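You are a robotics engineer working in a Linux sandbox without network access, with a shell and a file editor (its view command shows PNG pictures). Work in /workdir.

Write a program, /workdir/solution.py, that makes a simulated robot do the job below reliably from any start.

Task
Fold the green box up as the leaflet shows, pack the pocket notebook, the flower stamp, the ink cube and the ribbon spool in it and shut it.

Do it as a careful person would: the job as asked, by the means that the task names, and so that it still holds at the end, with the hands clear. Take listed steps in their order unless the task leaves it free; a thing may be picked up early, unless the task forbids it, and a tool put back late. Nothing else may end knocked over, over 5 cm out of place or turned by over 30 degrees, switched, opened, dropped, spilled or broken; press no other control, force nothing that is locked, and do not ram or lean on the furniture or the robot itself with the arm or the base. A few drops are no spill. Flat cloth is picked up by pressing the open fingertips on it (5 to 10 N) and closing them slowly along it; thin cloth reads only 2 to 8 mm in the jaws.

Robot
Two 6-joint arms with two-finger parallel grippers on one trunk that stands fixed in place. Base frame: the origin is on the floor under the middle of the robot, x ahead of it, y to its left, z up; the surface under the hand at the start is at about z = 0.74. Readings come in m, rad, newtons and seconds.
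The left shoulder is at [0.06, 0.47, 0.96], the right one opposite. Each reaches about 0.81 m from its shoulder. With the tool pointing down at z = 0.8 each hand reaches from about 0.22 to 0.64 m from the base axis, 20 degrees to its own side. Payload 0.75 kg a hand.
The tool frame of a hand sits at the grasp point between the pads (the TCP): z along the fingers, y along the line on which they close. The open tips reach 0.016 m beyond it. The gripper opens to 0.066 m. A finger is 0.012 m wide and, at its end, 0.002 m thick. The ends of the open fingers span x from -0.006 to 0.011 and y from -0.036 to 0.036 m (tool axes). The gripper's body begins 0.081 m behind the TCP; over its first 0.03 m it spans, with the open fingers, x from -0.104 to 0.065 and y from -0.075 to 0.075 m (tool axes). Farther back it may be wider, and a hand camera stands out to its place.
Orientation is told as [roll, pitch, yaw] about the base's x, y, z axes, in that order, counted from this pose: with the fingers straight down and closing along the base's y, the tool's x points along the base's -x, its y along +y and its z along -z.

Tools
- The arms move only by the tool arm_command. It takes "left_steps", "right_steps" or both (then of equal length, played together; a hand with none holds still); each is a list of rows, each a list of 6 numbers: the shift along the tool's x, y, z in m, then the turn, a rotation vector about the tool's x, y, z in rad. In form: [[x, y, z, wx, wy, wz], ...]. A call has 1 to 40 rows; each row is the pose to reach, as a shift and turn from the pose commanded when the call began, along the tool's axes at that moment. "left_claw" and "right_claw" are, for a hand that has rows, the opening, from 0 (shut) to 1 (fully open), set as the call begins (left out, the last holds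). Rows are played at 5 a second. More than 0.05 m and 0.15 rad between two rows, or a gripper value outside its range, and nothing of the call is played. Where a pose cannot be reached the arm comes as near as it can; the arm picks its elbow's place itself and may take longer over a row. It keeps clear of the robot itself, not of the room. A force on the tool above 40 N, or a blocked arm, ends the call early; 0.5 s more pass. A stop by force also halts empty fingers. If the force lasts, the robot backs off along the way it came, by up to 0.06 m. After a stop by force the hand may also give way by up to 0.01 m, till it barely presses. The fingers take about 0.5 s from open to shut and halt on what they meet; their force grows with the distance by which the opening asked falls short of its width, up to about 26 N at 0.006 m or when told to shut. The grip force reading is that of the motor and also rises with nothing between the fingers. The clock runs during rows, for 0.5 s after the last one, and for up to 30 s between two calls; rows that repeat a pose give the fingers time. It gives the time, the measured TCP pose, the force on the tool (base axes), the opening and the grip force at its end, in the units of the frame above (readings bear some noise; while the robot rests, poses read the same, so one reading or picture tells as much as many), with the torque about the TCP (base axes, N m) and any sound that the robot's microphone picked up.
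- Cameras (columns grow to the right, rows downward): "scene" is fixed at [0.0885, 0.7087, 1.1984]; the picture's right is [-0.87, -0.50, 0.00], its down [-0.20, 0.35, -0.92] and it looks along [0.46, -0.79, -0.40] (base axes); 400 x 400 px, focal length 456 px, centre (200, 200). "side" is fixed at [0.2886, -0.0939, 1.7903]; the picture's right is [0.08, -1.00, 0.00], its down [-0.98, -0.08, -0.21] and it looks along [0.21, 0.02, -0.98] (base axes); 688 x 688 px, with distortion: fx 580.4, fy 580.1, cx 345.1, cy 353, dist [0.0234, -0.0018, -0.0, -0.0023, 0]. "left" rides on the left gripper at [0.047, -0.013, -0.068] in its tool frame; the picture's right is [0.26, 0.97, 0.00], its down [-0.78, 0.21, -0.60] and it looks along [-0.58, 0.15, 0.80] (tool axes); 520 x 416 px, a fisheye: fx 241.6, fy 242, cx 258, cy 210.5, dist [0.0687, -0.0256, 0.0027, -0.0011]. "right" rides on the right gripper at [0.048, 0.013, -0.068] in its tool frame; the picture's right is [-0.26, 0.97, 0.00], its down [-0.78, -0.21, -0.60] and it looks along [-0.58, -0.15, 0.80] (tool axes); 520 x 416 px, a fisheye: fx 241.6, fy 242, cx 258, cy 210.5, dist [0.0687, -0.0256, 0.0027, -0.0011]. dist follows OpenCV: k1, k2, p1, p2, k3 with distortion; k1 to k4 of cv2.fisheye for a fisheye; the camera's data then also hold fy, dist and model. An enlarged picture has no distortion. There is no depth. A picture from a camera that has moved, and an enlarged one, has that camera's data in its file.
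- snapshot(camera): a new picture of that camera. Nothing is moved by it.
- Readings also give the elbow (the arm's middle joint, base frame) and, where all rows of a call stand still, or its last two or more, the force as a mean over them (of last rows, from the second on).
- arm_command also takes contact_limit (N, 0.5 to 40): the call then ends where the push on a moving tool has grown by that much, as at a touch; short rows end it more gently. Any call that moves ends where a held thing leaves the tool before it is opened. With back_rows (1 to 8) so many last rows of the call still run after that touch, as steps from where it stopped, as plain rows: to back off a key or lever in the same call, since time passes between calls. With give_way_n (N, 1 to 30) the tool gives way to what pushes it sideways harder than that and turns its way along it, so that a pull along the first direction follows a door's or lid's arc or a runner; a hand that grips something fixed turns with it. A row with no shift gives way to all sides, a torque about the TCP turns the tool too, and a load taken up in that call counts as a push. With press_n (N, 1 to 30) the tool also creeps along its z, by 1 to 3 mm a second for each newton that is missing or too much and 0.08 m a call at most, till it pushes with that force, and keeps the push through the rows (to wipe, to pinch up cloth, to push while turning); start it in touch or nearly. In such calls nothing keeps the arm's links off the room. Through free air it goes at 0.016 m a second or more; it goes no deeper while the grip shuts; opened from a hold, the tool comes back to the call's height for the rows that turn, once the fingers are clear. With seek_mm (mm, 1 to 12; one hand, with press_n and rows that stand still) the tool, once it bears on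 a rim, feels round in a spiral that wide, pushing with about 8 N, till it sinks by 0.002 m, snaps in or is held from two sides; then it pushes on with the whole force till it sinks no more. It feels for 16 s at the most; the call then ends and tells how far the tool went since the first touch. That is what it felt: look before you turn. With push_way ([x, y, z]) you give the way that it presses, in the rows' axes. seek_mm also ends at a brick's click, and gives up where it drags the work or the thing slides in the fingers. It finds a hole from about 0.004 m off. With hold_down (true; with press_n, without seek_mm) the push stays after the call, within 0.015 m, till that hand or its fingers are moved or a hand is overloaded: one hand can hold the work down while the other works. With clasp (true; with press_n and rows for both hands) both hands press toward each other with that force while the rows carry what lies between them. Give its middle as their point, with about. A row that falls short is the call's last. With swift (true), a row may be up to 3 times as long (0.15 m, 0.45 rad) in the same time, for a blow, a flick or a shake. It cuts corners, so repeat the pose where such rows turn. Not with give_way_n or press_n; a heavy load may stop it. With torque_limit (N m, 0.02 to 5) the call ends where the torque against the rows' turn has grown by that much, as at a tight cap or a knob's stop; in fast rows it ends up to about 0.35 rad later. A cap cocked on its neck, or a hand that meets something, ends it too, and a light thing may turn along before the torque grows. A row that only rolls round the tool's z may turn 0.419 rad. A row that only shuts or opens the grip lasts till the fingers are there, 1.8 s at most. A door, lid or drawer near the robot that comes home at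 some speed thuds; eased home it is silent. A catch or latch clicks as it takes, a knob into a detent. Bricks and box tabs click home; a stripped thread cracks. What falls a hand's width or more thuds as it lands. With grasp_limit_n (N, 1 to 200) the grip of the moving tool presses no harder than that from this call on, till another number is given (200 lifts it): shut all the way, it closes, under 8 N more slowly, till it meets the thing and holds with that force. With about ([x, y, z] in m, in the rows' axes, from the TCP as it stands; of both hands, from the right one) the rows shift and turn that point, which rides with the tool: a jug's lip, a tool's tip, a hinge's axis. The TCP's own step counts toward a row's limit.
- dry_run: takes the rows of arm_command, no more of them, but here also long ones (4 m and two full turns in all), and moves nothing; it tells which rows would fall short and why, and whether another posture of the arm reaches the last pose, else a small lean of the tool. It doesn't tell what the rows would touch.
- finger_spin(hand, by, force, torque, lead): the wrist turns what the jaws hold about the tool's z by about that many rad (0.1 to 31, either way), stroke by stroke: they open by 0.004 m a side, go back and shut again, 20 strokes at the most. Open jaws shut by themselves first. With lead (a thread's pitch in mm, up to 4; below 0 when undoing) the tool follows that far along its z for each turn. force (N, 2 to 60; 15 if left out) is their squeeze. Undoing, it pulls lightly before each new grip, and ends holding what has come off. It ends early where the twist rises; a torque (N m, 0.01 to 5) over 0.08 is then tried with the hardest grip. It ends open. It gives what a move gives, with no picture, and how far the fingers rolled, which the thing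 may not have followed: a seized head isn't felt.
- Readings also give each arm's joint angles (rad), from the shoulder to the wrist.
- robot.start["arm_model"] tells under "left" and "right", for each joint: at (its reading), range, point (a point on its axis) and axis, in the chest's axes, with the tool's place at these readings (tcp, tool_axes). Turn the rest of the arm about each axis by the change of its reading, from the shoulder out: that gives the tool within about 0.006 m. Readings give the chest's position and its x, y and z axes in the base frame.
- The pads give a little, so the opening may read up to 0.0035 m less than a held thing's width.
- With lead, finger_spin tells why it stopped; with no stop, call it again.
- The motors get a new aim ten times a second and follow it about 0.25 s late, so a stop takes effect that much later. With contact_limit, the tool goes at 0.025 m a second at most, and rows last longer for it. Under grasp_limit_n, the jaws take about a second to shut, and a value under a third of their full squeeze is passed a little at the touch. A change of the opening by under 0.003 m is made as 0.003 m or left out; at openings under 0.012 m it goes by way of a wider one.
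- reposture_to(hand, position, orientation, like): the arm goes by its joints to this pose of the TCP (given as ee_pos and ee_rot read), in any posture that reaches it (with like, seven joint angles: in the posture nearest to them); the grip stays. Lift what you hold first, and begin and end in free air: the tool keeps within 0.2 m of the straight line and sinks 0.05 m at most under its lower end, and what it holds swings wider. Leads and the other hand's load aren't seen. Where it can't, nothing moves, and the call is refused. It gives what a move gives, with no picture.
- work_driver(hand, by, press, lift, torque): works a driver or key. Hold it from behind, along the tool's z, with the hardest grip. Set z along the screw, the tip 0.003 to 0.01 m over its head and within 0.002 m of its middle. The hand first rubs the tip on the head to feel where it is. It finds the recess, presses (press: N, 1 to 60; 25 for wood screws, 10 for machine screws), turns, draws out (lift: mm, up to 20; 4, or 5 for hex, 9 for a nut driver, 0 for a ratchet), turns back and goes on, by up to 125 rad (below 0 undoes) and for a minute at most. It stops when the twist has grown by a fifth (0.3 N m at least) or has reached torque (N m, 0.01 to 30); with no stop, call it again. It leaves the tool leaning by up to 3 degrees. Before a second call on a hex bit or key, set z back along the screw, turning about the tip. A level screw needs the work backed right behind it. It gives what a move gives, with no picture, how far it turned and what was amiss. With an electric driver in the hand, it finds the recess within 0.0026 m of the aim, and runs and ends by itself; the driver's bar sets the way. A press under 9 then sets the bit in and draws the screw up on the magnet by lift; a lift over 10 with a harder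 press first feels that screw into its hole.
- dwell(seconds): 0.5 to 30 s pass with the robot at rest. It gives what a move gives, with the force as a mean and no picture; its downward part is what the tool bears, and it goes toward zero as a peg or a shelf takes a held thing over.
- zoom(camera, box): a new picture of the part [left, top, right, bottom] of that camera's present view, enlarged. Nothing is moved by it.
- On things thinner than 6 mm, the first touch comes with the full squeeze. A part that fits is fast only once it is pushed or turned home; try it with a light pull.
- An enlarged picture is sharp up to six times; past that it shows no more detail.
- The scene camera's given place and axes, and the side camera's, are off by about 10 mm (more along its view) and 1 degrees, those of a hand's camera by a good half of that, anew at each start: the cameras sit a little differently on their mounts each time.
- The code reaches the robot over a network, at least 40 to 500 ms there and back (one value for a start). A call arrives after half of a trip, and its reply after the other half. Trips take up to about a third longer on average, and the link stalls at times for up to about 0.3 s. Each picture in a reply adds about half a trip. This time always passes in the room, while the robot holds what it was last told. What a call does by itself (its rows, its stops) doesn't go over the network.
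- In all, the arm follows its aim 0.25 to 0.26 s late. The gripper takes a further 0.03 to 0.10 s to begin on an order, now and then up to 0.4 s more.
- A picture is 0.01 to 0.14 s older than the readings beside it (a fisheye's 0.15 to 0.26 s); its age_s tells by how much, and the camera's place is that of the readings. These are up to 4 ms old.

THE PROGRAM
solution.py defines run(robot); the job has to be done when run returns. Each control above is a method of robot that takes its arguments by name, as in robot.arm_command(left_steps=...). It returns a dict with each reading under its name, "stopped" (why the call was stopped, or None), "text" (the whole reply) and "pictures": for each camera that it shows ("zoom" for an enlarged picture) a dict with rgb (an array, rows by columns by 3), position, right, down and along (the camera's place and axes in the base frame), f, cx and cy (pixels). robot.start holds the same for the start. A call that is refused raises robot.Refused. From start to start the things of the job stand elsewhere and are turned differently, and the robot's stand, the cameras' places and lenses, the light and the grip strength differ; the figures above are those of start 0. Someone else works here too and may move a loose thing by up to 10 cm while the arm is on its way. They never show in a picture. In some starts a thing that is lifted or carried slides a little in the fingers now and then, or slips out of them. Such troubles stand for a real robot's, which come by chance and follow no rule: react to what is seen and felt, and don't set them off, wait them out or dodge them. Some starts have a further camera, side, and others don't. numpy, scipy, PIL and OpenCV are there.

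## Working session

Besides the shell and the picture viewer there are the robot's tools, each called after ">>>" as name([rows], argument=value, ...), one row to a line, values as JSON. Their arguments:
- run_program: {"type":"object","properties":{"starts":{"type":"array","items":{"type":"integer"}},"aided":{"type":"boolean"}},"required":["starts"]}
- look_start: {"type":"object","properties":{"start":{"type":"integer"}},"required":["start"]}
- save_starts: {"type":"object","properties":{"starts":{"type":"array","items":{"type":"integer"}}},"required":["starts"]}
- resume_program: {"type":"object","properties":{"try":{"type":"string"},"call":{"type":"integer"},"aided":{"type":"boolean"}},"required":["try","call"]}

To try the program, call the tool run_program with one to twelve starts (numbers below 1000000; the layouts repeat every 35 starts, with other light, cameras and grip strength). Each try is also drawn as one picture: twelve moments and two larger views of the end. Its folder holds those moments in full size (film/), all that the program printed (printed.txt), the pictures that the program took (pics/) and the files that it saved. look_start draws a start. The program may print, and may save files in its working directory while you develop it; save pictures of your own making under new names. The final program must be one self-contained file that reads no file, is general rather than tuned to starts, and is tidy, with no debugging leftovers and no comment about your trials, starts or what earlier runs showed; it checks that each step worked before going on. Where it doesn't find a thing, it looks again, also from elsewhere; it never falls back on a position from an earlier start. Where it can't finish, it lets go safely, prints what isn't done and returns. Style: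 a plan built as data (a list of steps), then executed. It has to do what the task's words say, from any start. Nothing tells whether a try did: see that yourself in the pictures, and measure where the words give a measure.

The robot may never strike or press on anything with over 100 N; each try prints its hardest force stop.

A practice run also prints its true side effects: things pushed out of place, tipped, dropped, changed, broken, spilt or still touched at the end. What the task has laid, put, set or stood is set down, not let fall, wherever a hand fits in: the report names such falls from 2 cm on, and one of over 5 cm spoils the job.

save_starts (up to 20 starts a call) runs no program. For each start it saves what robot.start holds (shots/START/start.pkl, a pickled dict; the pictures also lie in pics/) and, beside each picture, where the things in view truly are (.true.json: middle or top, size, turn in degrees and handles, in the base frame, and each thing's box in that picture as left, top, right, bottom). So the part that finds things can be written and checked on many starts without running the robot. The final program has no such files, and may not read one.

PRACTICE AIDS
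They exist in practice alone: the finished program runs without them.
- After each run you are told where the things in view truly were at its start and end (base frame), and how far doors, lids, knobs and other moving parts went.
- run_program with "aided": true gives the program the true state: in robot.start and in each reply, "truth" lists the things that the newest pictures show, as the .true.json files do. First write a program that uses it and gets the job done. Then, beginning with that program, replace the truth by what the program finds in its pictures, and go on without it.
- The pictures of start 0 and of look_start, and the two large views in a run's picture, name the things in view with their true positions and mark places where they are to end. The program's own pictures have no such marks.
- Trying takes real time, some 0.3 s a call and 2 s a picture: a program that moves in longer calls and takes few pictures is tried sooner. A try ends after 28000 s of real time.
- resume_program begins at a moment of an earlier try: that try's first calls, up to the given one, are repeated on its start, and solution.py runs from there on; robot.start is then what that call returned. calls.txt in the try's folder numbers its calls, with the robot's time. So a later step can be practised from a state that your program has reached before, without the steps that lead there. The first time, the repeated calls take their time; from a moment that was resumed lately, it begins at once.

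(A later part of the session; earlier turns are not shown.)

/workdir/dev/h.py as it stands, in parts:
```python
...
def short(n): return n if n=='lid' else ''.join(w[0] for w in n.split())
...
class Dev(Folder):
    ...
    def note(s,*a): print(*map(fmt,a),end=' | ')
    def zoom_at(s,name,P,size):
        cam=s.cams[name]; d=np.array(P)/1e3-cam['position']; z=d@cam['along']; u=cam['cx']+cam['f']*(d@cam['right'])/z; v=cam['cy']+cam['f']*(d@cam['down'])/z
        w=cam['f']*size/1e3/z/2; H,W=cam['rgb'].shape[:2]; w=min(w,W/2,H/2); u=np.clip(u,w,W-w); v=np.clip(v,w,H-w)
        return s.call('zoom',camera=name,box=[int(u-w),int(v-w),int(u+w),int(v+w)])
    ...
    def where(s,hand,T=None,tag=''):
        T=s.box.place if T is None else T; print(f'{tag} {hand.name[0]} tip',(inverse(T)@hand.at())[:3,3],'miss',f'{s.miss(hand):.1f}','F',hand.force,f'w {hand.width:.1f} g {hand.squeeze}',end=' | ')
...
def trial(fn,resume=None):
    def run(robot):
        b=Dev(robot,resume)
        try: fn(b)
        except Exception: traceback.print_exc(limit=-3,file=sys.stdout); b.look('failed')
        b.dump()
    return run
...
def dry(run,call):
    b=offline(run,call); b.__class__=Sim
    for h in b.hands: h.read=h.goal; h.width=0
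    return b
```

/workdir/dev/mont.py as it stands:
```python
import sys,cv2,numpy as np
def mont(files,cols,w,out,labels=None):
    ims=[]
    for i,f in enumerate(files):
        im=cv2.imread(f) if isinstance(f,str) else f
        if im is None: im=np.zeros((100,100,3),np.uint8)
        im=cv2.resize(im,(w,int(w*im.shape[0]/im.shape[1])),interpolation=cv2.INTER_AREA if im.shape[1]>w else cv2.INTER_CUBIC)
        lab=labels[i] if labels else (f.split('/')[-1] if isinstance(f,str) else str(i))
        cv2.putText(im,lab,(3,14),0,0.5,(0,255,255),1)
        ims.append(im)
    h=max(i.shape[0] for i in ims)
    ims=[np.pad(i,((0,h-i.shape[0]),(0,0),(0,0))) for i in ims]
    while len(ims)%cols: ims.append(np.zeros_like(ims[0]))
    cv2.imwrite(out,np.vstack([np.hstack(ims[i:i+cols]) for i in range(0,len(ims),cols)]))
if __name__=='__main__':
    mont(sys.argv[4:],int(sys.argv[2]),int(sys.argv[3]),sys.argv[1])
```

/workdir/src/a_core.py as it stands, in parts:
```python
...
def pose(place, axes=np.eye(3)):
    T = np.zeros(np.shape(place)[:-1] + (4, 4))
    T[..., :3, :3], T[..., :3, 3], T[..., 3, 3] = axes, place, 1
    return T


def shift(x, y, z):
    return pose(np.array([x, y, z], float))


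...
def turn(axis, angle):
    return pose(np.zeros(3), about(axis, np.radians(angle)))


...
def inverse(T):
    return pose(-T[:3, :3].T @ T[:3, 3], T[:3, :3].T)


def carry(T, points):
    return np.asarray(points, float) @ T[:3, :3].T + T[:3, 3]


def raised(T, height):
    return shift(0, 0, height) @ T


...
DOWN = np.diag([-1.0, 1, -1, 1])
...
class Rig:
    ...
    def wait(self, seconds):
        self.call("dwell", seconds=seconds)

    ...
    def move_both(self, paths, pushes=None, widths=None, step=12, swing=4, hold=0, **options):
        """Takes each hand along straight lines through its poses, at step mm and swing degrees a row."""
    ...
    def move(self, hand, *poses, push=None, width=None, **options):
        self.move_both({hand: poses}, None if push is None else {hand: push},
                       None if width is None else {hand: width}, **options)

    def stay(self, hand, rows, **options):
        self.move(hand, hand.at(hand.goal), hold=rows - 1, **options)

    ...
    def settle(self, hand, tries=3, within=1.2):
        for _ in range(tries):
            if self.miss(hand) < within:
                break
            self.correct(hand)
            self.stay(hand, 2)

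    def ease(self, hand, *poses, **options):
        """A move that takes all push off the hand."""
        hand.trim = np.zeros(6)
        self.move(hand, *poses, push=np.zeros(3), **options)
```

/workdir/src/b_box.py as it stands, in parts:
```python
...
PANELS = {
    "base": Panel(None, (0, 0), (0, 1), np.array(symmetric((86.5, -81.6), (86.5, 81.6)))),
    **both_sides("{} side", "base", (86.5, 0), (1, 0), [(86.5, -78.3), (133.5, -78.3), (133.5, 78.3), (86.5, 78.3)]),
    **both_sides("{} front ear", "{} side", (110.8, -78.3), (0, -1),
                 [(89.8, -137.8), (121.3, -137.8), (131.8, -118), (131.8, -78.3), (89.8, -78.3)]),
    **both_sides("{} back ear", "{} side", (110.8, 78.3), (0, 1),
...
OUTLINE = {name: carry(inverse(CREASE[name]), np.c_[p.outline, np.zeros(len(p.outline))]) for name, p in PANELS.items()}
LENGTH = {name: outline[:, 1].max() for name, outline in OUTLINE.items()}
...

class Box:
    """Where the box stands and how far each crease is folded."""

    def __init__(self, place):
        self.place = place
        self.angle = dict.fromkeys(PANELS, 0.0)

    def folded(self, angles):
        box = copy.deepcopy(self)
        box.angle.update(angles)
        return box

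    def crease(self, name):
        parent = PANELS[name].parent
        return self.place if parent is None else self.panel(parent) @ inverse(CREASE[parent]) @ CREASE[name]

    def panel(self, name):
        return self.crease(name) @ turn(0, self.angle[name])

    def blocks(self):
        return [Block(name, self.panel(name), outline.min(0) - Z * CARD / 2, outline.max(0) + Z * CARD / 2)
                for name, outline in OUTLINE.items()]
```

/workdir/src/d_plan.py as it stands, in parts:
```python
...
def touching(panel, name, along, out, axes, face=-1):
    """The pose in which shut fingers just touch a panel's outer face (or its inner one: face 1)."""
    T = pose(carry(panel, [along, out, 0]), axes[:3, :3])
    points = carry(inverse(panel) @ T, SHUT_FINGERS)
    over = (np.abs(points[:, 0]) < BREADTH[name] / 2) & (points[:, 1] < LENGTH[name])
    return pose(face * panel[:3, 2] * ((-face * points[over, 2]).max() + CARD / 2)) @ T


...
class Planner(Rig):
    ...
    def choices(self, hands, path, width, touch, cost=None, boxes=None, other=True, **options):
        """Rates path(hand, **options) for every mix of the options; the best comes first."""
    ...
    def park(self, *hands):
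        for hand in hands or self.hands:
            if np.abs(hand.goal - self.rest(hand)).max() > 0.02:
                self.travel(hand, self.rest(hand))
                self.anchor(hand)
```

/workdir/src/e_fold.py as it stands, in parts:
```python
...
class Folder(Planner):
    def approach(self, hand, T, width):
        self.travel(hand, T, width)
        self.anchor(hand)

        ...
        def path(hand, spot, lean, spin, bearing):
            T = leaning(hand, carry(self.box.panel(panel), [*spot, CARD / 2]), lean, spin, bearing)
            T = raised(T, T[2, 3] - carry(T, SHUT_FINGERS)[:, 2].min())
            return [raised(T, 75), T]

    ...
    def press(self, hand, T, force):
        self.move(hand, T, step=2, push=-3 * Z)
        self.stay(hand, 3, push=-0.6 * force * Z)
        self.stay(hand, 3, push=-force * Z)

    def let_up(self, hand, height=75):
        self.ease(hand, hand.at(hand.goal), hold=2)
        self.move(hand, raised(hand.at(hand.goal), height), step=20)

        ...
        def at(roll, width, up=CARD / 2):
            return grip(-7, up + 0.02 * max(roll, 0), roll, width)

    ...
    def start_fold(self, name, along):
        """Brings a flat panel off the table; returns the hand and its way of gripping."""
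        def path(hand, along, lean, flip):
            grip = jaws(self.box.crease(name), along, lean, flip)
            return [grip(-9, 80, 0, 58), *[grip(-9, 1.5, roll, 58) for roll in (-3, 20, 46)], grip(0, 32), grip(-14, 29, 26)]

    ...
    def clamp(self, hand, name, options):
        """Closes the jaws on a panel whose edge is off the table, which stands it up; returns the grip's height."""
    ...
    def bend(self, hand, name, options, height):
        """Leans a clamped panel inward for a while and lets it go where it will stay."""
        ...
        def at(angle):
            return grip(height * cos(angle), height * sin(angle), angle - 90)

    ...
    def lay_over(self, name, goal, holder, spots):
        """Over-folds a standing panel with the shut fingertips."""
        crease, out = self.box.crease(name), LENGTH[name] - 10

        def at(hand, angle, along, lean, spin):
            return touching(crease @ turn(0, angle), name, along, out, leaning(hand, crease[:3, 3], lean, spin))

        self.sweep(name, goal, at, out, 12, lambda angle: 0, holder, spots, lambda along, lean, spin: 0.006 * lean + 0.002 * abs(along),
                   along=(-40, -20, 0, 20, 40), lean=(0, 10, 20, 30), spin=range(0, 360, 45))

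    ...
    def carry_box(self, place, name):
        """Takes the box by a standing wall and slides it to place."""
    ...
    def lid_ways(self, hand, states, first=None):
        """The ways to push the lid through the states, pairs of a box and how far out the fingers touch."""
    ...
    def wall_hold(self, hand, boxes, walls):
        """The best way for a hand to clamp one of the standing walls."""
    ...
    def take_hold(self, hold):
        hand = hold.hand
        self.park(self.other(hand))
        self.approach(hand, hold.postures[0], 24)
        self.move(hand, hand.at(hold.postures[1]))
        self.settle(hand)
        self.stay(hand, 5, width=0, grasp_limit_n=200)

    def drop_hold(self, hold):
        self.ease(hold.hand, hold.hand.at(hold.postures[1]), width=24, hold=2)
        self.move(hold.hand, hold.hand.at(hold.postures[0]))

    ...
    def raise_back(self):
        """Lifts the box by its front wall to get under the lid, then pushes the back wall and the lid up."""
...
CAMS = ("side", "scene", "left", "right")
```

View /tmp/m.png

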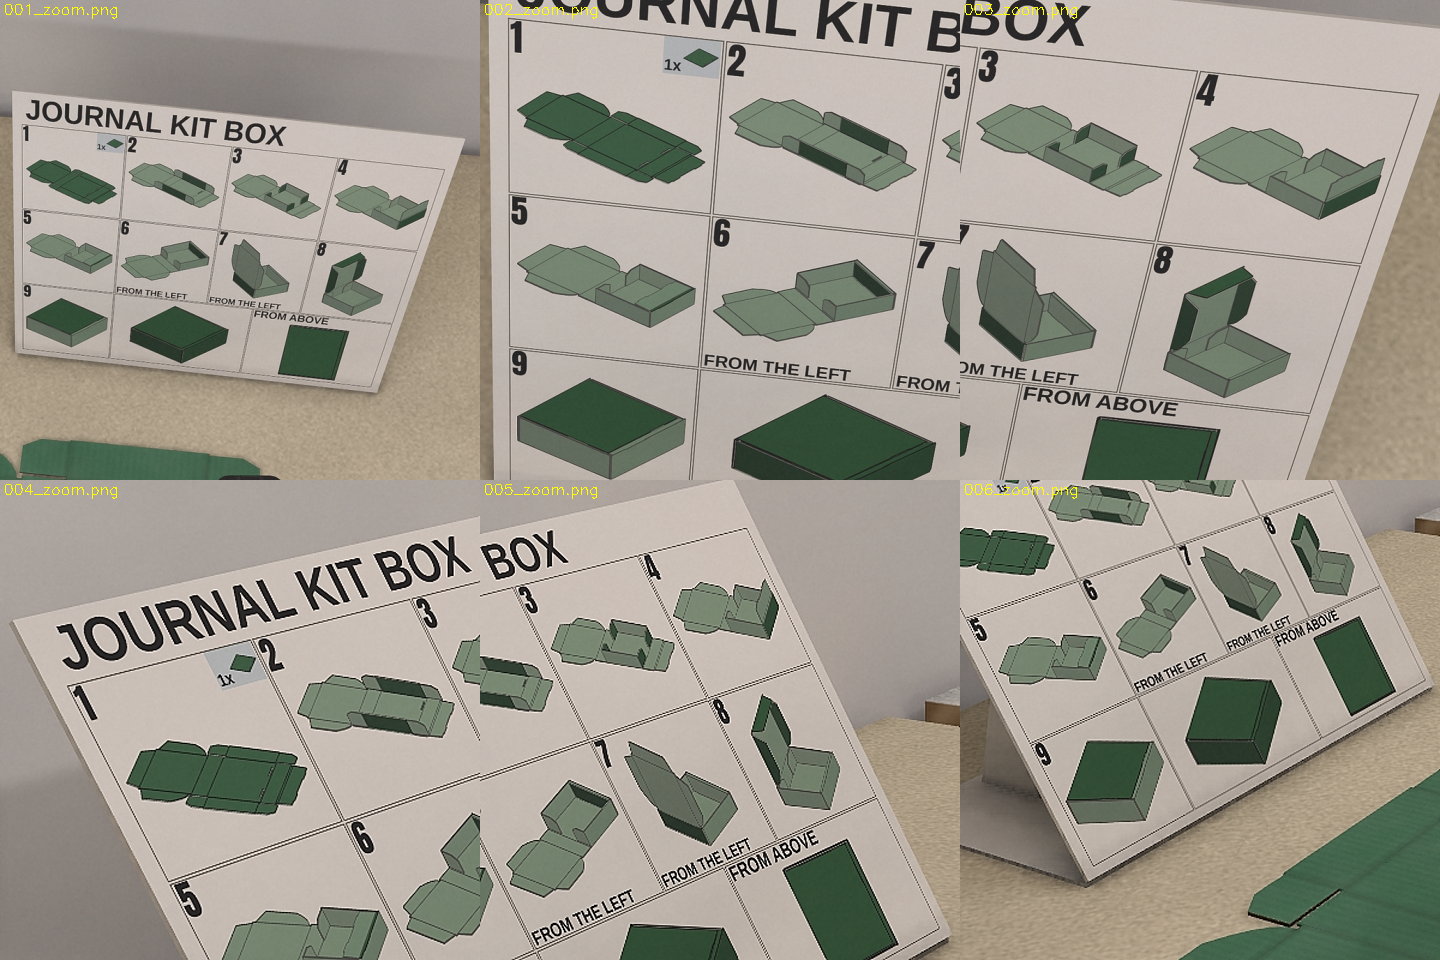

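```bash
cd /workdir; cat > solution.py <<'E'
import sys
sys.path.insert(0,'/workdir/dev')
from h import *
def go(b):
    L,R=b.hands
    b.move(L,raised(L.at(L.goal),-48)); b.settle(L); T=raised(L.at(L.goal),-12); b.move(L,T,step=2,push=-3*Z)
    for f in (10,20,27,30): b.stay(L,4,push=-f*Z)
    b.wait(4); b.look('relock'); b.ease(L,T,hold=2); b.move(L,raised(T,60)); b.park()
    b.carry_box(shift(420,-100,741.4),"front wall")
    for name,along,goal,spots in (("lid flap",(-30,0,30),85,[(x,y) for x in (-30,0,30) for y in (15,40,65)]),
        ("right lid wing",(0,-15,-30),86,[(x,y) for x in (-50,-25,0) for y in (15,45,75)]),
        ("left lid wing",(0,15,30),86,[(x,y) for x in (50,25,0) for y in (15,45,75)])):
        if name=="left lid wing": b.carry_box(shift(445,-100,741.4),"front wall")
        hand,opt=b.start_fold(name,along); h=b.clamp(hand,name,opt); b.bend(hand,name,opt,h); b.look(name)
        b.lay_over(name,goal,"lid",spots)
    b.park(); b.raise_back(); b.park(); b.look('done')
run=trial(go,(68,358))
if __name__=='__main__':
    b=dry(68,358)
    def look(name='',*a,**k):
        if name in PANELS and b.box.angle[name]<20: b.box.angle[name]=25
    b.look=look; b.pinch=lambda *a:None; go(b)
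E
python3 solution.py
```

```text
carry r 1.00 {'along': 0, 'lean': 0, 'flip': 0} | start l 0.97 {'along': -30, 'lean': 0, 'flip': 0} | clamp 0 | pair l 1.00 {'along': 0, 'lean': 0, 'spin': 225} r 0.92 {'spot': (-30, 15), 'lean': 20, 'spin': 45, 'bearing': 0} 29.8 | lag 0.0 | lag 0.0 | lag 0.0 | lag 0.0 | start l 0.68 {'along': -30, 'lean': 0, 'flip': 1} | clamp 0 | pair l 0.90 {'along': -20, 'lean': 10, 'spin': 315} r 0.92 {'spot': (-50, 15), 'lean': 20, 'spin': 180, 'bearing': -30} 35.7 | lag 0.0 | lag 0.0 | lag 0.0 | lag 0.0 | carry r 1.00 {'along': 0, 'lean': 0, 'flip': 0} | start l 0.87 {'along': 30, 'lean': 8, 'flip': 1} | clamp 0 | pair r 0.80 {'along': -40, 'lean': 20, 'spin': 90} l 0.96 {'spot': (50, 75), 'lean': 10, 'spin': 225, 'bearing': -30} 27.7 | lag 0.0 | lag 0.0 | lag 0.0 | lag 0.0 | r 0.70 {'along': 30, 'lean': 40, 'flip': 0} l 1.00 {'along': 0, 'lean': 40, 'swing': 0, 'spin': 0} | 
```

>>> resume_program(try="068_start0", call=358, aided=true)

```text
start 0: the program ran to its end; ended at 991 s after 196 calls; force stops 0; side effects: kit box lid is still touched; picture: runs/072_start0/film.png
truly, at the start (base frame, m): green box middle [0.487, -0.109, 0.741], turned -1.0 degrees; pocket notebook middle [0.627, 0.297, 0.748], turned -35.0 degrees; green box inside top [0.487, -0.107, 0.743], turned -1.0 degrees; flower stamp middle [0.43, 0.277, 0.75], turned 10.0 degrees; ink cube middle [0.37, -0.438, 0.75], turned -88.0 degrees; ribbon spool middle [0.558, -0.429, 0.749], turned -169.0 degrees; green box left front ear middle [0.376, -0.215, 0.741], turned to -0.0 degrees (shut 90.0, open 0.0); green box left side middle [0.377, -0.108, 0.741], turned to 0.0 degrees (shut 90.0, open 0.0); green box front wall middle [0.486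, -0.214, 0.741], turned to -0.0 degrees (shut 90.0, open 0.0); green box wall top middle [0.486, -0.241, 0.741], turned to -0.0 degrees (shut 90.0, open 0.0); green box inner wall middle [0.485, -0.268, 0.741], turned to 0.0 degrees (shut 90.0, open 0.0); green box left lid wing middle [0.39, 0.101, 0.741], turned to 0.0 degrees (shut 90.0, open 0.0); green box left back ear middle [0.379, -0.003, 0.741], turned to 0.0 degrees (shut 90.0, open 0.0); green box back wall middle [0.489, -0.004, 0.741], turned to -0.0 degrees (shut 90.0, open 0.0); green box right front ear middle [0.596, -0.218, 0.741], turned to -0.0 degrees (shut 90.0, open 0.0); green box lid middle [0.49, 0.096, 0.741], turned to 0.0 degrees (shut 90.0, open 0.0)
truly, at the end (base frame, m): green box middle [0.45, -0.101, 0.742], turned 1.0 degrees; pocket notebook middle [0.627, 0.297, 0.748], turned -35.0 degrees; green box inside top [0.45, -0.099, 0.743], turned 1.0 degrees; flower stamp middle [0.43, 0.277, 0.75], turned 10.0 degrees; ink cube middle [0.37, -0.438, 0.75], turned -88.0 degrees; ribbon spool middle [0.558, -0.429, 0.749], turned -169.0 degrees; green box right lid wing middle [0.529, 0.11, 0.759], turned to 86.1 degrees (shut 90.0, open 0.0); green box lid middle [0.446, 0.105, 0.741], turned to 0.1 degrees (shut 90.0, open 0.0); green box left lid wing middle [0.356, 0.106, 0.758], turned to 64.3 degrees (shut 90.0, open 0.0); green box left back ear middle [0.388, -0.021, 0.766], turned to 84.2 degrees (shut 90.0, open 0.0); green box lid flap middle [0.444, 0.182, 0.76], turned to 85.4 degrees (shut 90.0, open 0.0); green box back wall middle [0.448, 0.005, 0.741], turned to -0.1 degrees (shut 90.0, open 0.0); green box right back ear middle [0.509, -0.018, 0.765], turned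 to 84.3 degrees (shut 90.0, open 0.0); green box left side middle [0.363, -0.103, 0.765], turned to 88.8 degrees (shut 90.0, open 0.0); green box right side middle [0.537, -0.099, 0.765], turned to 88.9 degrees (shut 90.0, open 0.0); green box inner wall middle [0.452, -0.175, 0.767], turned to 99.7 degrees (shut 90.0, open 0.0)
truly, parts that move: green box left front ear turns from 90 (shut) to 0 (open) degrees: -0 at the start, -0 to 89.6 on the way, 89.6 at the end; green box left side turns from 90 (shut) to 0 (open) degrees: 0 at the start, 0 to 88.9 on the way, 88.8 at the end; green box front wall turns from 90 (shut) to 0 (open) degrees: -0 at the start, -0 to 90.6 on the way, 89.5 at the end; green box wall top turns from 90 (shut) to 0 (open) degrees: -0 at the start, -0 to 84 on the way, 79.3 at the end; green box inner wall turns from 90 (shut) to 0 (open) degrees: 0 at the start, 0 to 121.8 on the way, 99.7 at the end; green box left lid wing turns from 90 (shut) to 0 (open) degrees: 0 at the start, 0 to 112.3 on the way, 64.3 at the end; green box left back ear turns from 90 (shut) to 0 (open) degrees: 0 at the start, 0 to 84.4 on the way, 84.2 at the end; green box back wall turns from 90 (shut) to 0 (open) degrees: -0 at the start, -1.2 to 0.3 on the way, -0.1 at the end
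carried [ 420.5 -100.3] 0.2 tilt 0 wt=81 iw=98 fw=90 rfe=90 lfe=90 rs=89 ls=89 rbe=85 lbe=84
start l 0.96 {'along': -30, 'lean': 0, 'flip': 0} | squeeze 8.0 10.0 18.2 | 10 7.4 8.0 17.0 | 22 6.2 10.2 19.8 | 34 -2.4 7.4 19.7 | top -3.2 7.9 14.7 | 
 [407] lid flap [419.6 -99. ] 0.3 tilt 0 lf=22 lbe=84 rbe=85 ls=89 rs=89 iw=98
clamp 2.0 | 
 [415] lid flap [422.3 -98.3] 0.7 tilt 0 lf=65 lbe=84 rbe=84 ls=89 rs=89 iw=98
pair l 1.00 {'along': 0, 'lean': 0, 'spin': 225} r 0.92 {'spot': (-30, 15), 'lean': 20, 'spin': 45, 'bearing': 0} 29.8 | lag 9.4 | lag 2.6 | lag 3.9 | lag 3.4 | 
 [437] held, miss 1.9 [422.7 -97.8] 0.6 tilt 0 lf=146 lbe=84 rbe=84 ls=89 rs=89 iw=98

 [445] lid flap [422.2 -98.5] 0.6 tilt 0 lf=86 lbe=84 rbe=84 ls=89 rs=89 wt=81
start l 0.71 {'along': -30, 'lean': 0, 'flip': 1} | squeeze 6.4 9.9 24.3 | 10 5.8 7.9 17.7 | 22 4.8 8.2 17.7 | 34 -2.4 5.2 14.2 | top -8.8 0.0 14.4 | 
 [462] right lid wing [414.6 -96.5] 1.1 tilt 1 rlw=16 lf=86 rbe=84 lbe=84 rs=89 ls=89 rfe=90
clamp 2.0 | 
 [470] right lid wing [412.7 -97.3] 1.2 tilt 0 rlw=65 lf=86 rbe=84 lbe=84 rs=89 ls=89 rfe=90
pair l 0.92 {'along': -40, 'lean': 0, 'spin': 225} r 0.96 {'spot': (-50, 15), 'lean': 10, 'spin': 225, 'bearing': 0} 29.5 | lag 6.2 | lag 5.1 | lag 5.1 | lag 6.0 | 
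 [495] held, miss 3.3 [417.2 -95.2] 3.5 tilt 0 rlw=139 lbe=84 lf=86 rbe=84 ls=89 rs=89 lfe=90 iw=98

 [503] right lid wing [417.3 -95.6] 3.7 tilt 0 lbe=84 rlw=86 lf=86 rbe=84 ls=89 rs=89 lfe=90 wt=81
carry r 1.00 {'along': 0, 'lean': 0, 'flip': 0} | 
 [516] carried [ 444.6 -101.6] 0.3 tilt 0 wt=79 iw=100 fw=90 rfe=90 lfe=90 rs=89 ls=89 rbe=84 lbe=84
start l 0.87 {'along': 30, 'lean': 8, 'flip': 1} | squeeze 4.6 9.2 21.3 | 10 4.0 9.5 21.1 | 22 3.2 8.2 20.5 | 34 0.4 8.2 22.6 | top -3.4 8.1 19.3 | 
 [533] left lid wing [ 450.7 -101.8] 1.3 tilt 0 llw=23 lid=2 lf=85 lbe=84 rlw=86 rbe=84 ls=89 rs=89 lfe=90 iw=100
clamp 2.0 | 
 [541] left lid wing [ 450.2 -100.8] 1.3 tilt 0 llw=64 lf=85 lbe=84 rlw=86 rbe=84 ls=89 rs=89 lfe=90 wt=79
pair r 0.80 {'along': -40, 'lean': 20, 'spin': 90} l 0.96 {'spot': (50, 75), 'lean': 10, 'spin': 225, 'bearing': -30} 28.7 | lag 19.6 | Traceback (most recent call last):
  File "solution.py", line 15, in go
    b.lay_over(name,goal,"lid",spots)
    ~~~~~~~~~~^^^^^^^^^^^^^^^^^^^^^^^
  File "e_fold.py", line 173, in lay_over
  File "e_fold.py", line 155, in sweep
h.Trouble: the left lid wing is stuck

 [554] failed [ 450.2 -100.8] 1.3 tilt 0 rlw=86 llw=64 lbe=84 lf=85 rbe=84 ls=89 rs=89 lfe=90 iw=100
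```

```bash
cd /workdir; f=$(ls runs/072_start0/pics/*.png | tail -2); python3 dev/mont.py /tmp/m.png 2 520 $f; head -5 runs/072_start0/printed.txt
```

```text
 [370] relock [ 383.1 -100.4] -0.0 tilt 1 lfe=90 wt=84 iw=96 fw=90 ls=89 rfe=90 rs=89 lbe=84 rbe=85
carry r 1.00 {'along': 0, 'lean': 0, 'flip': 0} | 
 [387] carried [ 420.5 -100.3] 0.2 tilt 0 wt=81 iw=98 fw=90 rfe=90 lfe=90 rs=89 ls=89 rbe=85 lbe=84
start l 0.96 {'along': -30, 'lean': 0, 'flip': 0} | squeeze 8.0 10.0 18.2 | 10 7.4 8.0 17.0 | 22 6.2 10.2 19.8 | 34 -2.4 7.4 19.7 | top -3.2 7.9 14.7 | 
```

View /tmp/m.png

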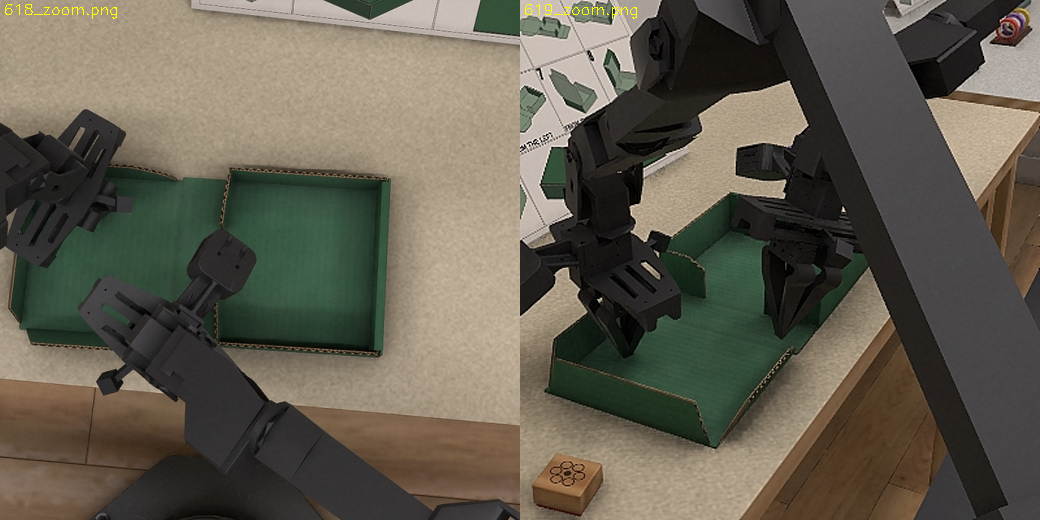

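```bash
cd /workdir; python3 - <<'E'
s=open('src/b_box.py').read()
s=s.replace('''

class Box:''','''

def full_height(name, spots, margin=12):
    """Those of the spots along a crease at which its panel has its whole length."""
    edge = OUTLINE[name][OUTLINE[name][:, 1] > LENGTH[name] - 1, 0]
    return [spot for spot in spots if edge.min() + margin <= spot <= edge.max() - margin]


class Box:''')
open('src/b_box.py','w').write(s)
s=open('src/e_fold.py').read()
s=s.replace("along=(-40, -20, 0, 20, 40), lean=(0, 10, 20, 30)","along=full_height(name, (-40, -20, 0, 20, 40)), lean=(0, 10, 20, 30)")
open('src/e_fold.py','w').write(s)
E
cat > solution.py <<'E'
import sys
sys.path.insert(0,'/workdir/dev')
from h import *
def go(b):
    L,R=b.hands
    b.lay_over("left lid wing",86,"lid",[(x,y) for x in (50,25,0) for y in (15,45,75)])
    b.park(); b.raise_back(); b.park(); b.look('done')
    b.box.angle.update({'back wall':43,'lid':2})
    hand,holder=L,R; wall,lid=43,2
    folds = [(wall - 12, lid), (wall, lid), ((wall + 90) / 2, lid + 5), (90, lid + 10), (90, 42), (90, 52), (90, 62), (90, 70),(90,76), (90, 83), (90, 90)]
    states = [(b.box.folded({"back wall": wall, "lid": lid}), 115) for wall, lid in folds]
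    hold = b.wall_hold(holder, [states[4][0]], ["left side", "right side", "front wall"])
    way = b.lid_ways(hand, states); b.note(hold,way)
    sweep = hand.at(way.postures)
    b.take_hold(hold); b.stay(holder, 2, push=-6 * Z); b.approach(hand, sweep[0], 0); b.move(hand, *sweep[1:5]); b.look("half")
    b.drop_hold(hold); b.box.angle.update(states[4][0].angle); b.park(holder); b.look('free')
    states = [(b.box.folded({"back wall": wall, "lid": lid}), 115) for wall, lid in folds]
    sweep=[touching(box.panel("lid"), "lid", 0, out, sweep[0]) for box,out in states]
    for T in sweep[5:9]:
        b.move(hand, T, step=6); b.settle(hand); b.look("", brief=True)
    b.look('landed',CAMS)
run=trial(go,(72,541))
if __name__=='__main__':
    b=dry(72,541); go(b)
E
python3 solution.py
```

```text
pair r 0.82 {'along': 0, 'lean': 30, 'spin': 315} l 0.96 {'spot': (50, 75), 'lean': 10, 'spin': 225, 'bearing': -30} 24.7 | lag 0.0 | lag 0.0 | lag 0.0 | lag 0.0 | r 0.70 {'along': 30, 'lean': 40, 'flip': 0} l 1.00 {'along': 0, 'lean': 40, 'swing': 0, 'spin': 0} | r 0.07 {'along': 50, 'lean': 40, 'flip': 0} l 0.64 {'along': 0, 'lean': 48, 'swing': 15, 'spin': 45} | 
```

>>> resume_program(try="072_start0", call=541, aided=true)

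```text
start 0: the program ran to its end; ended at 1137 s after 114 calls; force stops 0; side effects: kit box lid is still touched; picture: runs/073_start0/film.png
truly, at the start (base frame, m): green box middle [0.487, -0.109, 0.741], turned -1.0 degrees; pocket notebook middle [0.627, 0.297, 0.748], turned -35.0 degrees; green box inside top [0.487, -0.107, 0.743], turned -1.0 degrees; flower stamp middle [0.43, 0.277, 0.75], turned 10.0 degrees; ink cube middle [0.37, -0.438, 0.75], turned -88.0 degrees; ribbon spool middle [0.558, -0.429, 0.749], turned -169.0 degrees; green box left front ear middle [0.376, -0.215, 0.741], turned to -0.0 degrees (shut 90.0, open 0.0); green box left side middle [0.377, -0.108, 0.741], turned to 0.0 degrees (shut 90.0, open 0.0); green box front wall middle [0.486, -0.214, 0.741], turned to -0.0 degrees (shut 90.0, open 0.0); green box wall top middle [0.486, -0.241, 0.741], turned to -0.0 degrees (shut 90.0, open 0.0); green box inner wall middle [0.485, -0.268, 0.741], turned to 0.0 degrees (shut 90.0, open 0.0); green box left lid wing middle [0.39, 0.101, 0.741], turned to 0.0 degrees (shut 90.0, open 0.0); green box left back ear middle [0.379, -0.003, 0.741], turned to 0.0 degrees (shut 90.0, open 0.0); green box back wall middle [0.489, -0.004, 0.741], turned to -0.0 degrees (shut 90.0, open 0.0); green box right front ear middle [0.596, -0.218, 0.741], turned to -0.0 degrees (shut 90.0, open 0.0); green box lid middle [0.49, 0.096, 0.741], turned to 0.0 degrees (shut 90.0, open 0.0)
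truly, at the end (base frame, m): green box middle [0.446, -0.165, 0.741], turned -1.0 degrees; pocket notebook middle [0.627, 0.297, 0.748], turned -35.0 degrees; green box inside top [0.446, -0.163, 0.743], turned -1.0 degrees; flower stamp middle [0.43, 0.277, 0.75], turned 10.0 degrees; ink cube middle [0.37, -0.438, 0.75], turned -88.0 degrees; ribbon spool middle [0.558, -0.429, 0.749], turned -169.0 degrees; green box lid middle [0.446, -0.154, 0.819], turned to 66.4 degrees (shut 90.0, open 0.0); green box back wall middle [0.448, -0.083, 0.765], turned to 90.5 degrees (shut 90.0, open 0.0); green box right lid wing middle [0.529, -0.166, 0.803], turned to 86.9 degrees (shut 90.0, open 0.0); green box left lid wing middle [0.364, -0.162, 0.803], turned to 89.4 degrees (shut 90.0, open 0.0); green box lid flap middle [0.445, -0.233, 0.831], turned to 85.2 degrees (shut 90.0, open 0.0); green box right back ear middle [0.508, -0.088, 0.765], turned to 90.0 degrees (shut 90.0, open 0.0); green box right side middle [0.533, -0.166, 0.765], turned to 88.8 degrees (shut 90.0, open 0.0); green box left side middle [0.359, -0.163, 0.765], turned to 88.8 degrees (shut 90.0, open 0.0); green box wall top middle [0.445, -0.243, 0.789], turned to 75.2 degrees (shut 90.0, open 0.0); green box inner wall middle [0.445, -0.239, 0.767], turned to 103.7 degrees (shut 90.0, open 0.0)
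truly, parts that move: green box left front ear turns from 90 (shut) to 0 (open) degrees: -0 at the start, -0 to 89.6 on the way, 89.6 at the end; green box left side turns from 90 (shut) to 0 (open) degrees: 0 at the start, 0 to 88.9 on the way, 88.8 at the end; green box front wall turns from 90 (shut) to 0 (open) degrees: -0 at the start, -0 to 90.5 on the way, 89.6 at the end; green box wall top turns from 90 (shut) to 0 (open) degrees: -0 at the start, -0 to 84 on the way, 75.2 at the end; green box inner wall turns from 90 (shut) to 0 (open) degrees: 0 at the start, 0 to 103.7 on the way, 103.7 at the end; green box left lid wing turns from 90 (shut) to 0 (open) degrees: 0 at the start, 0 to 150.2 on the way, 89.4 at the end; green box left back ear turns from 90 (shut) to 0 (open) degrees: 0 at the start, 0 to 90 on the way, 90 at the end; green box back wall turns from 90 (shut) to 0 (open) degrees: -0 at the start, -1.4 to 90.5 on the way, 90.5 at the end
pair r 0.82 {'along': 0, 'lean': 30, 'spin': 315} l 0.96 {'spot': (50, 75), 'lean': 10, 'spin': 225, 'bearing': -30} 24.7 | lag 10.5 | lag 1.9 | lag 9.7 | lag 9.8 | 
 [562] held, miss 9.5 [ 450.5 -100.8] 1.3 tilt 0 llw=150 rlw=86 lf=85 lbe=84 rbe=84 ls=89 rs=89 lfe=90 iw=100

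 [570] left lid wing [ 450.3 -100.3] 1.5 tilt 0 rlw=86 llw=90 lf=85 rbe=84 lbe=84 ls=89 rs=89 lfe=90 wt=79
r 0.72 {'along': 50, 'lean': 30, 'flip': 0} l 1.00 {'along': 0, 'lean': 40, 'swing': 0, 'spin': 0} | 
 [582] lifted [ 450.3 -102.3] 1.7 tilt 1 wt=79 iw=102 fw=90 ls=89 rs=89 lbe=84 rbe=84 llw=90
 [589] [ 450.8 -105.9] fw=90 lid=10
 [592] [ 451.1 -105.8] lid=14
 [595] [ 451.5 -106.1] lid=14
 [598] [ 451.6 -105.9] lbe=87 lid=14
 [601] [ 451.7 -106. ] lbe=88 lid=12
 [604] [ 451.9 -105.9] bw=90 lbe=90 lid=11

 [610] back up [ 452.4 -105.3] 0.4 tilt 0 lf=85 wt=77 ls=89 iw=102 fw=90 llw=90 rlw=86 lbe=88 rs=89

 [616] done [ 452.4 -105.3] 0.4 tilt 0 
r 0.07 {'along': 50, 'lean': 40, 'flip': 0} l 0.60 {'along': 0, 'lean': 48, 'swing': 15, 'spin': 45} | 
 [626] half [ 452.5 -105.8] 0.3 tilt 1 lid=39 wt=77 iw=104 fw=90 lf=85 ls=89 rlw=86 llw=90 bw=90 rbe=90

 [632] free [ 449.5 -119.9] -1.5 tilt 0 lid=34 lf=85 rlw=86 llw=90 bw=90 rbe=90 lbe=90 wt=75 rs=89 ls=89
 [637] [ 444.6 -156.4] lid=37
 [643] [ 446.3 -162.9] lid=45
 [647] [ 446.2 -165. ] lid=56
 [651] [ 446.3 -164.7] lid=66

 [655] landed [ 446.3 -164.7] -1.1 tilt 0 lid=66 bw=90 rlw=87 llw=89 lf=85 rbe=90 lbe=90 rs=89 ls=89 wt=75
```

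```bash
cd /workdir; cat > solution.py <<'E'
import sys
sys.path.insert(0,'/workdir/dev')
from h import *
def go(b):
    L,R=b.hands; T0=L.at(L.goal); B=b.box.place
    p=carry(inverse(B),T0[:3,3]); print(p)
    def on(lid):
        d=(81.6-p[1]); return pose(carry(B,[p[0],p[1],47+d/np.tan(np.radians(lid))+3]),T0[:3,:3])
    b.move(L,on(75),step=4); b.settle(L); b.look('75')
    def path(hand,along,lean,swing,spin):
        axes=B@turn(2,swing)@turn(0,lean)@DOWN@turn(2,spin)
        return [pose(carry(B,[along,y,z]),axes[:3,:3]) for y,z in ((-120,85),(-95,62),(-70,62))]
    way=b.choices([R],path,0,['lid flap','wall top','inner wall','front wall','lid'],lambda along,lean,swing,spin:0.005*abs(swing)+0.004*abs(along),along=(-20,0,20),lean=(40,50,60),swing=(-40,-20,0,20,40),spin=range(0,360,45))[0]
    b.note(way); a,c,d=R.at(way.postures)
    b.approach(R,a,0); b.move(R,c); b.settle(R); b.move(R,d,step=3); b.settle(R,2); b.where(R); b.look('pushed',CAMS)
    b.move(L,on(81),step=3,push=-2*Z); b.settle(L,2); b.look('81')
    b.ease(R,c,a); b.park(R); b.look('away')
    b.move(L,on(90),step=3,push=-4*Z); b.look('90'); b.press(L,on(90),12); b.wait(10); b.look('pressed')
    b.let_up(L,120); b.look('up'); b.park(); b.wait(30); b.look('later')
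run=trial(go,(73,655))
if __name__=='__main__':
    b=dry(73,655); go(b)
E
python3 solution.py
```

```text
[ 2.  16.  79.3]
r 1.00 {'along': 0, 'lean': 40, 'swing': 0, 'spin': 0} |  r tip [  0. -70.  62.] miss 0.0 F [ 0.  -0.2 -0.5] w 0.0 g 0.1 | 
```

>>> resume_program(try="073_start0", call=655, aided=true)

```text
start 0: the program ran to its end; ended at 1215 s after 43 calls; force stops 0; side effects: none; picture: runs/074_start0/film.png
truly, at the start (base frame, m): green box middle [0.487, -0.109, 0.741], turned -1.0 degrees; pocket notebook middle [0.627, 0.297, 0.748], turned -35.0 degrees; green box inside top [0.487, -0.107, 0.743], turned -1.0 degrees; flower stamp middle [0.43, 0.277, 0.75], turned 10.0 degrees; ink cube middle [0.37, -0.438, 0.75], turned -88.0 degrees; ribbon spool middle [0.558, -0.429, 0.749], turned -169.0 degrees; green box left front ear middle [0.376, -0.215, 0.741], turned to -0.0 degrees (shut 90.0, open 0.0); green box left side middle [0.377, -0.108, 0.741], turned to 0.0 degrees (shut 90.0, open 0.0); green box front wall middle [0.486, -0.214, 0.741], turned to -0.0 degrees (shut 90.0, open 0.0); green box wall top middle [0.486, -0.241, 0.741], turned to -0.0 degrees (shut 90.0, open 0.0); green box inner wall middle [0.485, -0.268, 0.741], turned to 0.0 degrees (shut 90.0, open 0.0); green box left lid wing middle [0.39, 0.101, 0.741], turned to 0.0 degrees (shut 90.0, open 0.0); green box left back ear middle [0.379, -0.003, 0.741], turned to 0.0 degrees (shut 90.0, open 0.0); green box back wall middle [0.489, -0.004, 0.741], turned to -0.0 degrees (shut 90.0, open 0.0); green box right front ear middle [0.596, -0.218, 0.741], turned to -0.0 degrees (shut 90.0, open 0.0); green box lid middle [0.49, 0.096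, 0.741], turned to 0.0 degrees (shut 90.0, open 0.0)
truly, at the end (base frame, m): green box middle [0.448, -0.188, 0.741], turned 0.0 degrees; pocket notebook middle [0.627, 0.297, 0.748], turned -35.0 degrees; green box inside top [0.448, -0.186, 0.743], turned 0.0 degrees; flower stamp middle [0.43, 0.277, 0.75], turned 10.0 degrees; ink cube middle [0.37, -0.438, 0.75], turned -88.0 degrees; ribbon spool middle [0.558, -0.429, 0.749], turned -169.0 degrees
truly, parts that move: green box left front ear turns from 90 (shut) to 0 (open) degrees: -0 at the start, -0 to 90 on the way, 90 at the end; green box left side turns from 90 (shut) to 0 (open) degrees: 0 at the start, 0 to 89 on the way, 89 at the end; green box front wall turns from 90 (shut) to 0 (open) degrees: -0 at the start, -0 to 90.5 on the way, 89.6 at the end; green box wall top turns from 90 (shut) to 0 (open) degrees: -0 at the start, -0 to 79.3 on the way, 74.7 at the end; green box inner wall turns from 90 (shut) to 0 (open) degrees: 0 at the start, 0 to 104.2 on the way, 104.2 at the end; green box left lid wing turns from 90 (shut) to 0 (open) degrees: 0 at the start, 0 to 150.2 on the way, 89.4 at the end; green box left back ear turns from 90 (shut) to 0 (open) degrees: 0 at the start, 0 to 90.2 on the way, 87.6 at the end; green box back wall turns from 90 (shut) to 0 (open) degrees: -0 at the start, -1.4 to 90.6 on the way, 60.1 at the end
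[ 2.  16.  79.3]

 [659] 75 [ 446.1 -165. ] -1.3 tilt 0 lid=76 bw=90 rlw=87 llw=89 rbe=90 lbe=90 lf=79 rs=89 ls=89 wt=75
r 1.00 {'along': 0, 'lean': 40, 'swing': 0, 'spin': 0} |  r tip [  4.2 -75.9  61.9] miss 7.3 F [ 2.7 -7.4  6.1] w 0.0 g 17.8 | 
 [670] pushed [ 449.  -162.5] -0.7 tilt 0 lf=80 lid=76 wt=75 iw=104 fw=90 bw=90 lfe=90 rlw=87 llw=89 rbe=90 lbe=90

 [675] 81 [ 449.2 -162.7] -0.6 tilt 0 lf=79 lid=77 wt=75 iw=104 fw=90 bw=90 lfe=90 rlw=87 llw=89 rbe=90

 [680] away [ 447.6 -160.6] -1.0 tilt 0 lid=85 bw=90 rlw=87 rbe=90 lbe=90 llw=89 rs=89 ls=89 wt=75 iw=104

 [683] 90 [ 448.4 -161.3] -1.1 tilt 0 lid=87 bw=91 rbe=90 rlw=88 lbe=90 llw=89 rs=89 ls=89 wt=75 iw=104

 [689] pressed [ 448.1 -161.4] -0.8 tilt 0 lid=88 bw=90 rlw=88 rbe=90 lbe=90 llw=89 rs=89 ls=89 wt=75 iw=104

 [693] up [ 447.6 -187.8] 0.4 tilt 0 lf=39 lid=58 rlw=86 llw=89 bw=60 rbe=87 lbe=88 rs=89 wt=75 ls=89

 [698] later [ 447.6 -187.8] 0.4 tilt 0
```

```bash
cd /workdir; cat > solution.py <<'E'
import sys
sys.path.insert(0,'/workdir/dev')
from h import *
def go(b):
    L,R=b.hands; T0=L.at(L.goal); B=b.box.place; p=carry(inverse(B),T0[:3,3])
    def on(lid):
        B=b.box.place; q=carry(inverse(B),L.at(L.goal)[:3,3]); d=(81.6-q[1]); return pose(carry(B,[q[0],q[1],47+d/np.tan(np.radians(lid))+3]),T0[:3,:3])
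    def tip(): return (inverse(b.box.place)@b.box.panel('lid flap')@shift(0,38.8,-1.5))[1:3,3]
    b.move(L,on(71.5),step=3); b.settle(L); b.look('71'); print(tip())
    def path(hand,along,lean,swing,spin):
        axes=B@turn(2,swing)@turn(0,lean)@DOWN@turn(2,spin)
        return [pose(carry(B,[along,y,z]),axes[:3,:3]) for y,z in ((-120,90),(-95,69),(-74,69))]
    way=b.choices([R],path,0,['lid flap','wall top','inner wall','front wall','lid'],lambda along,lean,swing,spin:0.005*abs(swing)+0.004*abs(along),along=(0,),lean=(50,60),swing=(-40,-20,0,20,40),spin=range(0,360,45))[0]
    b.note(way); a,c,d=R.at(way.postures)
    b.approach(R,a,0); b.move(R,c); b.settle(R); b.move(R,d,step=3); b.settle(R,2)
    for i in range(8):
        b.where(R); b.look('pushed',brief=True); print(tip())
        if tip()[0]>-71.5: break
        d=pose(3*B[:3,1])@d; b.move(R,d,step=2,hold=1)
    b.move_both({L:[on(79)],R:[raised(d,-12)]},{L:-2*Z},step=2,hold=2); b.look('79'); print(tip())
    b.ease(R,c,a); b.park(R); b.look('away')
    b.move(L,on(90),step=3,push=-6*Z); b.look('90'); b.press(L,on(90),16); b.wait(10); b.look('pressed')
    b.let_up(L,120); b.look('up'); b.park(); b.wait(30); b.look('later')
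run=trial(go,(73,655))
if __name__=='__main__':
    b=dry(73,655); go(b)
E
python3 solution.py | tail -1
```

```text
[-79.1  73.5]
```

>>> resume_program(try="073_start0", call=655, aided=true)

```text
start 0: the program ran to its end; ended at 1218 s after 43 calls; force stops 0; side effects: none; picture: runs/075_start0/film.png
truly, at the start (base frame, m): green box middle [0.487, -0.109, 0.741], turned -1.0 degrees; pocket notebook middle [0.627, 0.297, 0.748], turned -35.0 degrees; green box inside top [0.487, -0.107, 0.743], turned -1.0 degrees; flower stamp middle [0.43, 0.277, 0.75], turned 10.0 degrees; ink cube middle [0.37, -0.438, 0.75], turned -88.0 degrees; ribbon spool middle [0.558, -0.429, 0.749], turned -169.0 degrees; green box left front ear middle [0.376, -0.215, 0.741], turned to -0.0 degrees (shut 90.0, open 0.0); green box left side middle [0.377, -0.108, 0.741], turned to 0.0 degrees (shut 90.0, open 0.0); green box front wall middle [0.486, -0.214, 0.741], turned to -0.0 degrees (shut 90.0, open 0.0); green box wall top middle [0.486, -0.241, 0.741], turned to -0.0 degrees (shut 90.0, open 0.0); green box inner wall middle [0.485, -0.268, 0.741], turned to 0.0 degrees (shut 90.0, open 0.0); green box left lid wing middle [0.39, 0.101, 0.741], turned to 0.0 degrees (shut 90.0, open 0.0); green box left back ear middle [0.379, -0.003, 0.741], turned to 0.0 degrees (shut 90.0, open 0.0); green box back wall middle [0.489, -0.004, 0.741], turned to -0.0 degrees (shut 90.0, open 0.0); green box right front ear middle [0.596, -0.218, 0.741], turned to -0.0 degrees (shut 90.0, open 0.0); green box lid middle [0.49, 0.096, 0.741], turned to 0.0 degrees (shut 90.0, open 0.0)
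truly, at the end (base frame, m): green box middle [0.448, -0.166, 0.741], turned -1.0 degrees; pocket notebook middle [0.627, 0.297, 0.748], turned -35.0 degrees; green box inside top [0.448, -0.165, 0.743], turned -1.0 degrees; flower stamp middle [0.43, 0.277, 0.75], turned 10.0 degrees; ink cube middle [0.37, -0.438, 0.75], turned -88.0 degrees; ribbon spool middle [0.558, -0.429, 0.749], turned -169.0 degrees
truly, parts that move: green box left front ear turns from 90 (shut) to 0 (open) degrees: -0 at the start, -0 to 89.6 on the way, 89.6 at the end; green box left side turns from 90 (shut) to 0 (open) degrees: 0 at the start, 0 to 89.6 on the way, 89.6 at the end; green box front wall turns from 90 (shut) to 0 (open) degrees: -0 at the start, -0 to 89.6 on the way, 89.6 at the end; green box wall top turns from 90 (shut) to 0 (open) degrees: -0 at the start, -0 to 75.2 on the way, 75.1 at the end; green box inner wall turns from 90 (shut) to 0 (open) degrees: 0 at the start, 0 to 103.7 on the way, 103.7 at the end; green box left lid wing turns from 90 (shut) to 0 (open) degrees: 0 at the start, 0 to 89.4 on the way, 89.3 at the end; green box left back ear turns from 90 (shut) to 0 (open) degrees: 0 at the start, 0 to 92.9 on the way, 92.9 at the end; green box back wall turns from 90 (shut) to 0 (open) degrees: -0 at the start, -0 to 90.5 on the way, 87.3 at the end

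 [660] 71 [ 447.4 -167.8] -1.2 tilt 0 lid=71 bw=90 rlw=87 llw=89 lbe=90 lf=84 rs=89 ls=89 wt=75 iw=104 fw=90
[-81.7  59.8]
r 1.00 {'along': 0, 'lean': 50, 'swing': 0, 'spin': 0} |  r tip [ -1.1 -71.1  68.9] miss 0.2 F [-4.9 -1.8  3.6] w 0.0 g 17.4 |  [669] [ 447.9 -168.4] lf=98
[-72.4  56.9]
 r tip [ -0.4 -68.4  69.3] miss 1.5 F [-6.8 -2.8  2.7] w 0.0 g 17.9 |  [672] [ 447.9 -168.4] lf=103
[-69.3  56.1]

 [675] 79 [ 448.4 -167.9] -1.1 tilt 0 lf=102 wt=75 lid=82 iw=104 fw=90 lfe=90 bw=87 rlw=87 llw=89 lbe=89 rs=89
[-66.7  37.8]

 [680] away [ 448.3 -167.8] -1.2 tilt 0 lid=83 bw=87 rlw=87 llw=89 lbe=89 lf=92 rs=89 ls=89 wt=75 iw=104

 [683] 90 [ 448.2 -166.3] -1.2 tilt 0 lid=93 bw=90 lbe=93 rlw=88 llw=89 rs=90 ls=90 lf=88 wt=75 iw=104 fw=90

 [689] pressed [ 448.3 -166.4] -1.1 tilt 0 lid=93 bw=89 rlw=88 llw=89 rs=90 ls=90 lf=87 wt=75 iw=104 fw=90

 [693] up [ 448.3 -166.5] -1.1 tilt 0 lid=93 bw=87 wt=75 llw=89 rlw=88 rs=90 ls=90 lf=86 iw=104 fw=90

 [698] later [ 448.3 -166.5] -1.1 tilt 0
```

```bash
cd /workdir; f=$(ls runs/075_start0/pics/*.png | tail -4); python3 dev/mont.py /tmp/m.png 4 380 $f; grep -c TEXT runs/075_start0/printed.txt
```

```text
0
```

View /tmp/m.png

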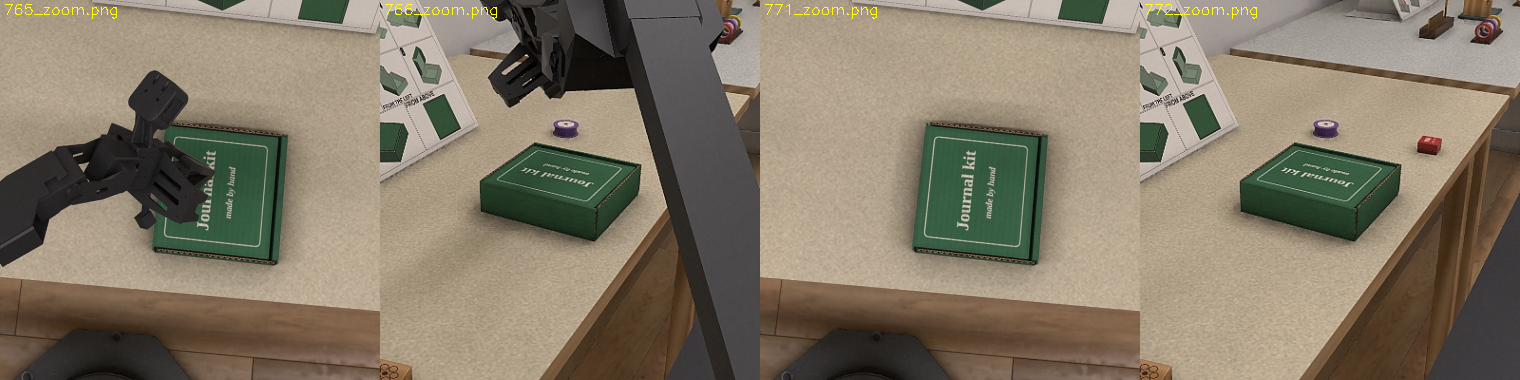

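```bash
cd /workdir; cat > solution.py <<'E'
import sys
sys.path.insert(0,'/workdir/dev')
from h import *
def go(b):
    L,R=b.hands; T0=L.at(L.goal); B=b.box.place; p=carry(inverse(B),T0[:3,3]); print(p)
    def at(z): return pose(carry(B,[p[0],p[1],z]),T0[:3,:3])
    def show(tag):
        b.truth={}; b.zoom_at('side',carry(B,[0,0,30]),300); b.zoom_at('scene',carry(B,[0,0,30]),300)
        print(tag,' '.join(f"{short(k[10:])}={t['now']:.1f}" for k,t in b.truth.items() if 'now' in t and short(k[10:]) in('lid','bw','lf','llw','rlw','lbe','rbe')))
    for z in (55,52.5,50.5,48.5):
        b.move(L,at(z),step=2,push=-3*Z); b.settle(L,3,0.7); b.wait(3); show(f'down {z}')
        b.ease(L,at(z+9),step=2); b.settle(L); b.wait(5); show('up')
run=trial(go,(75,680))
E
```

```text
(no output)
```

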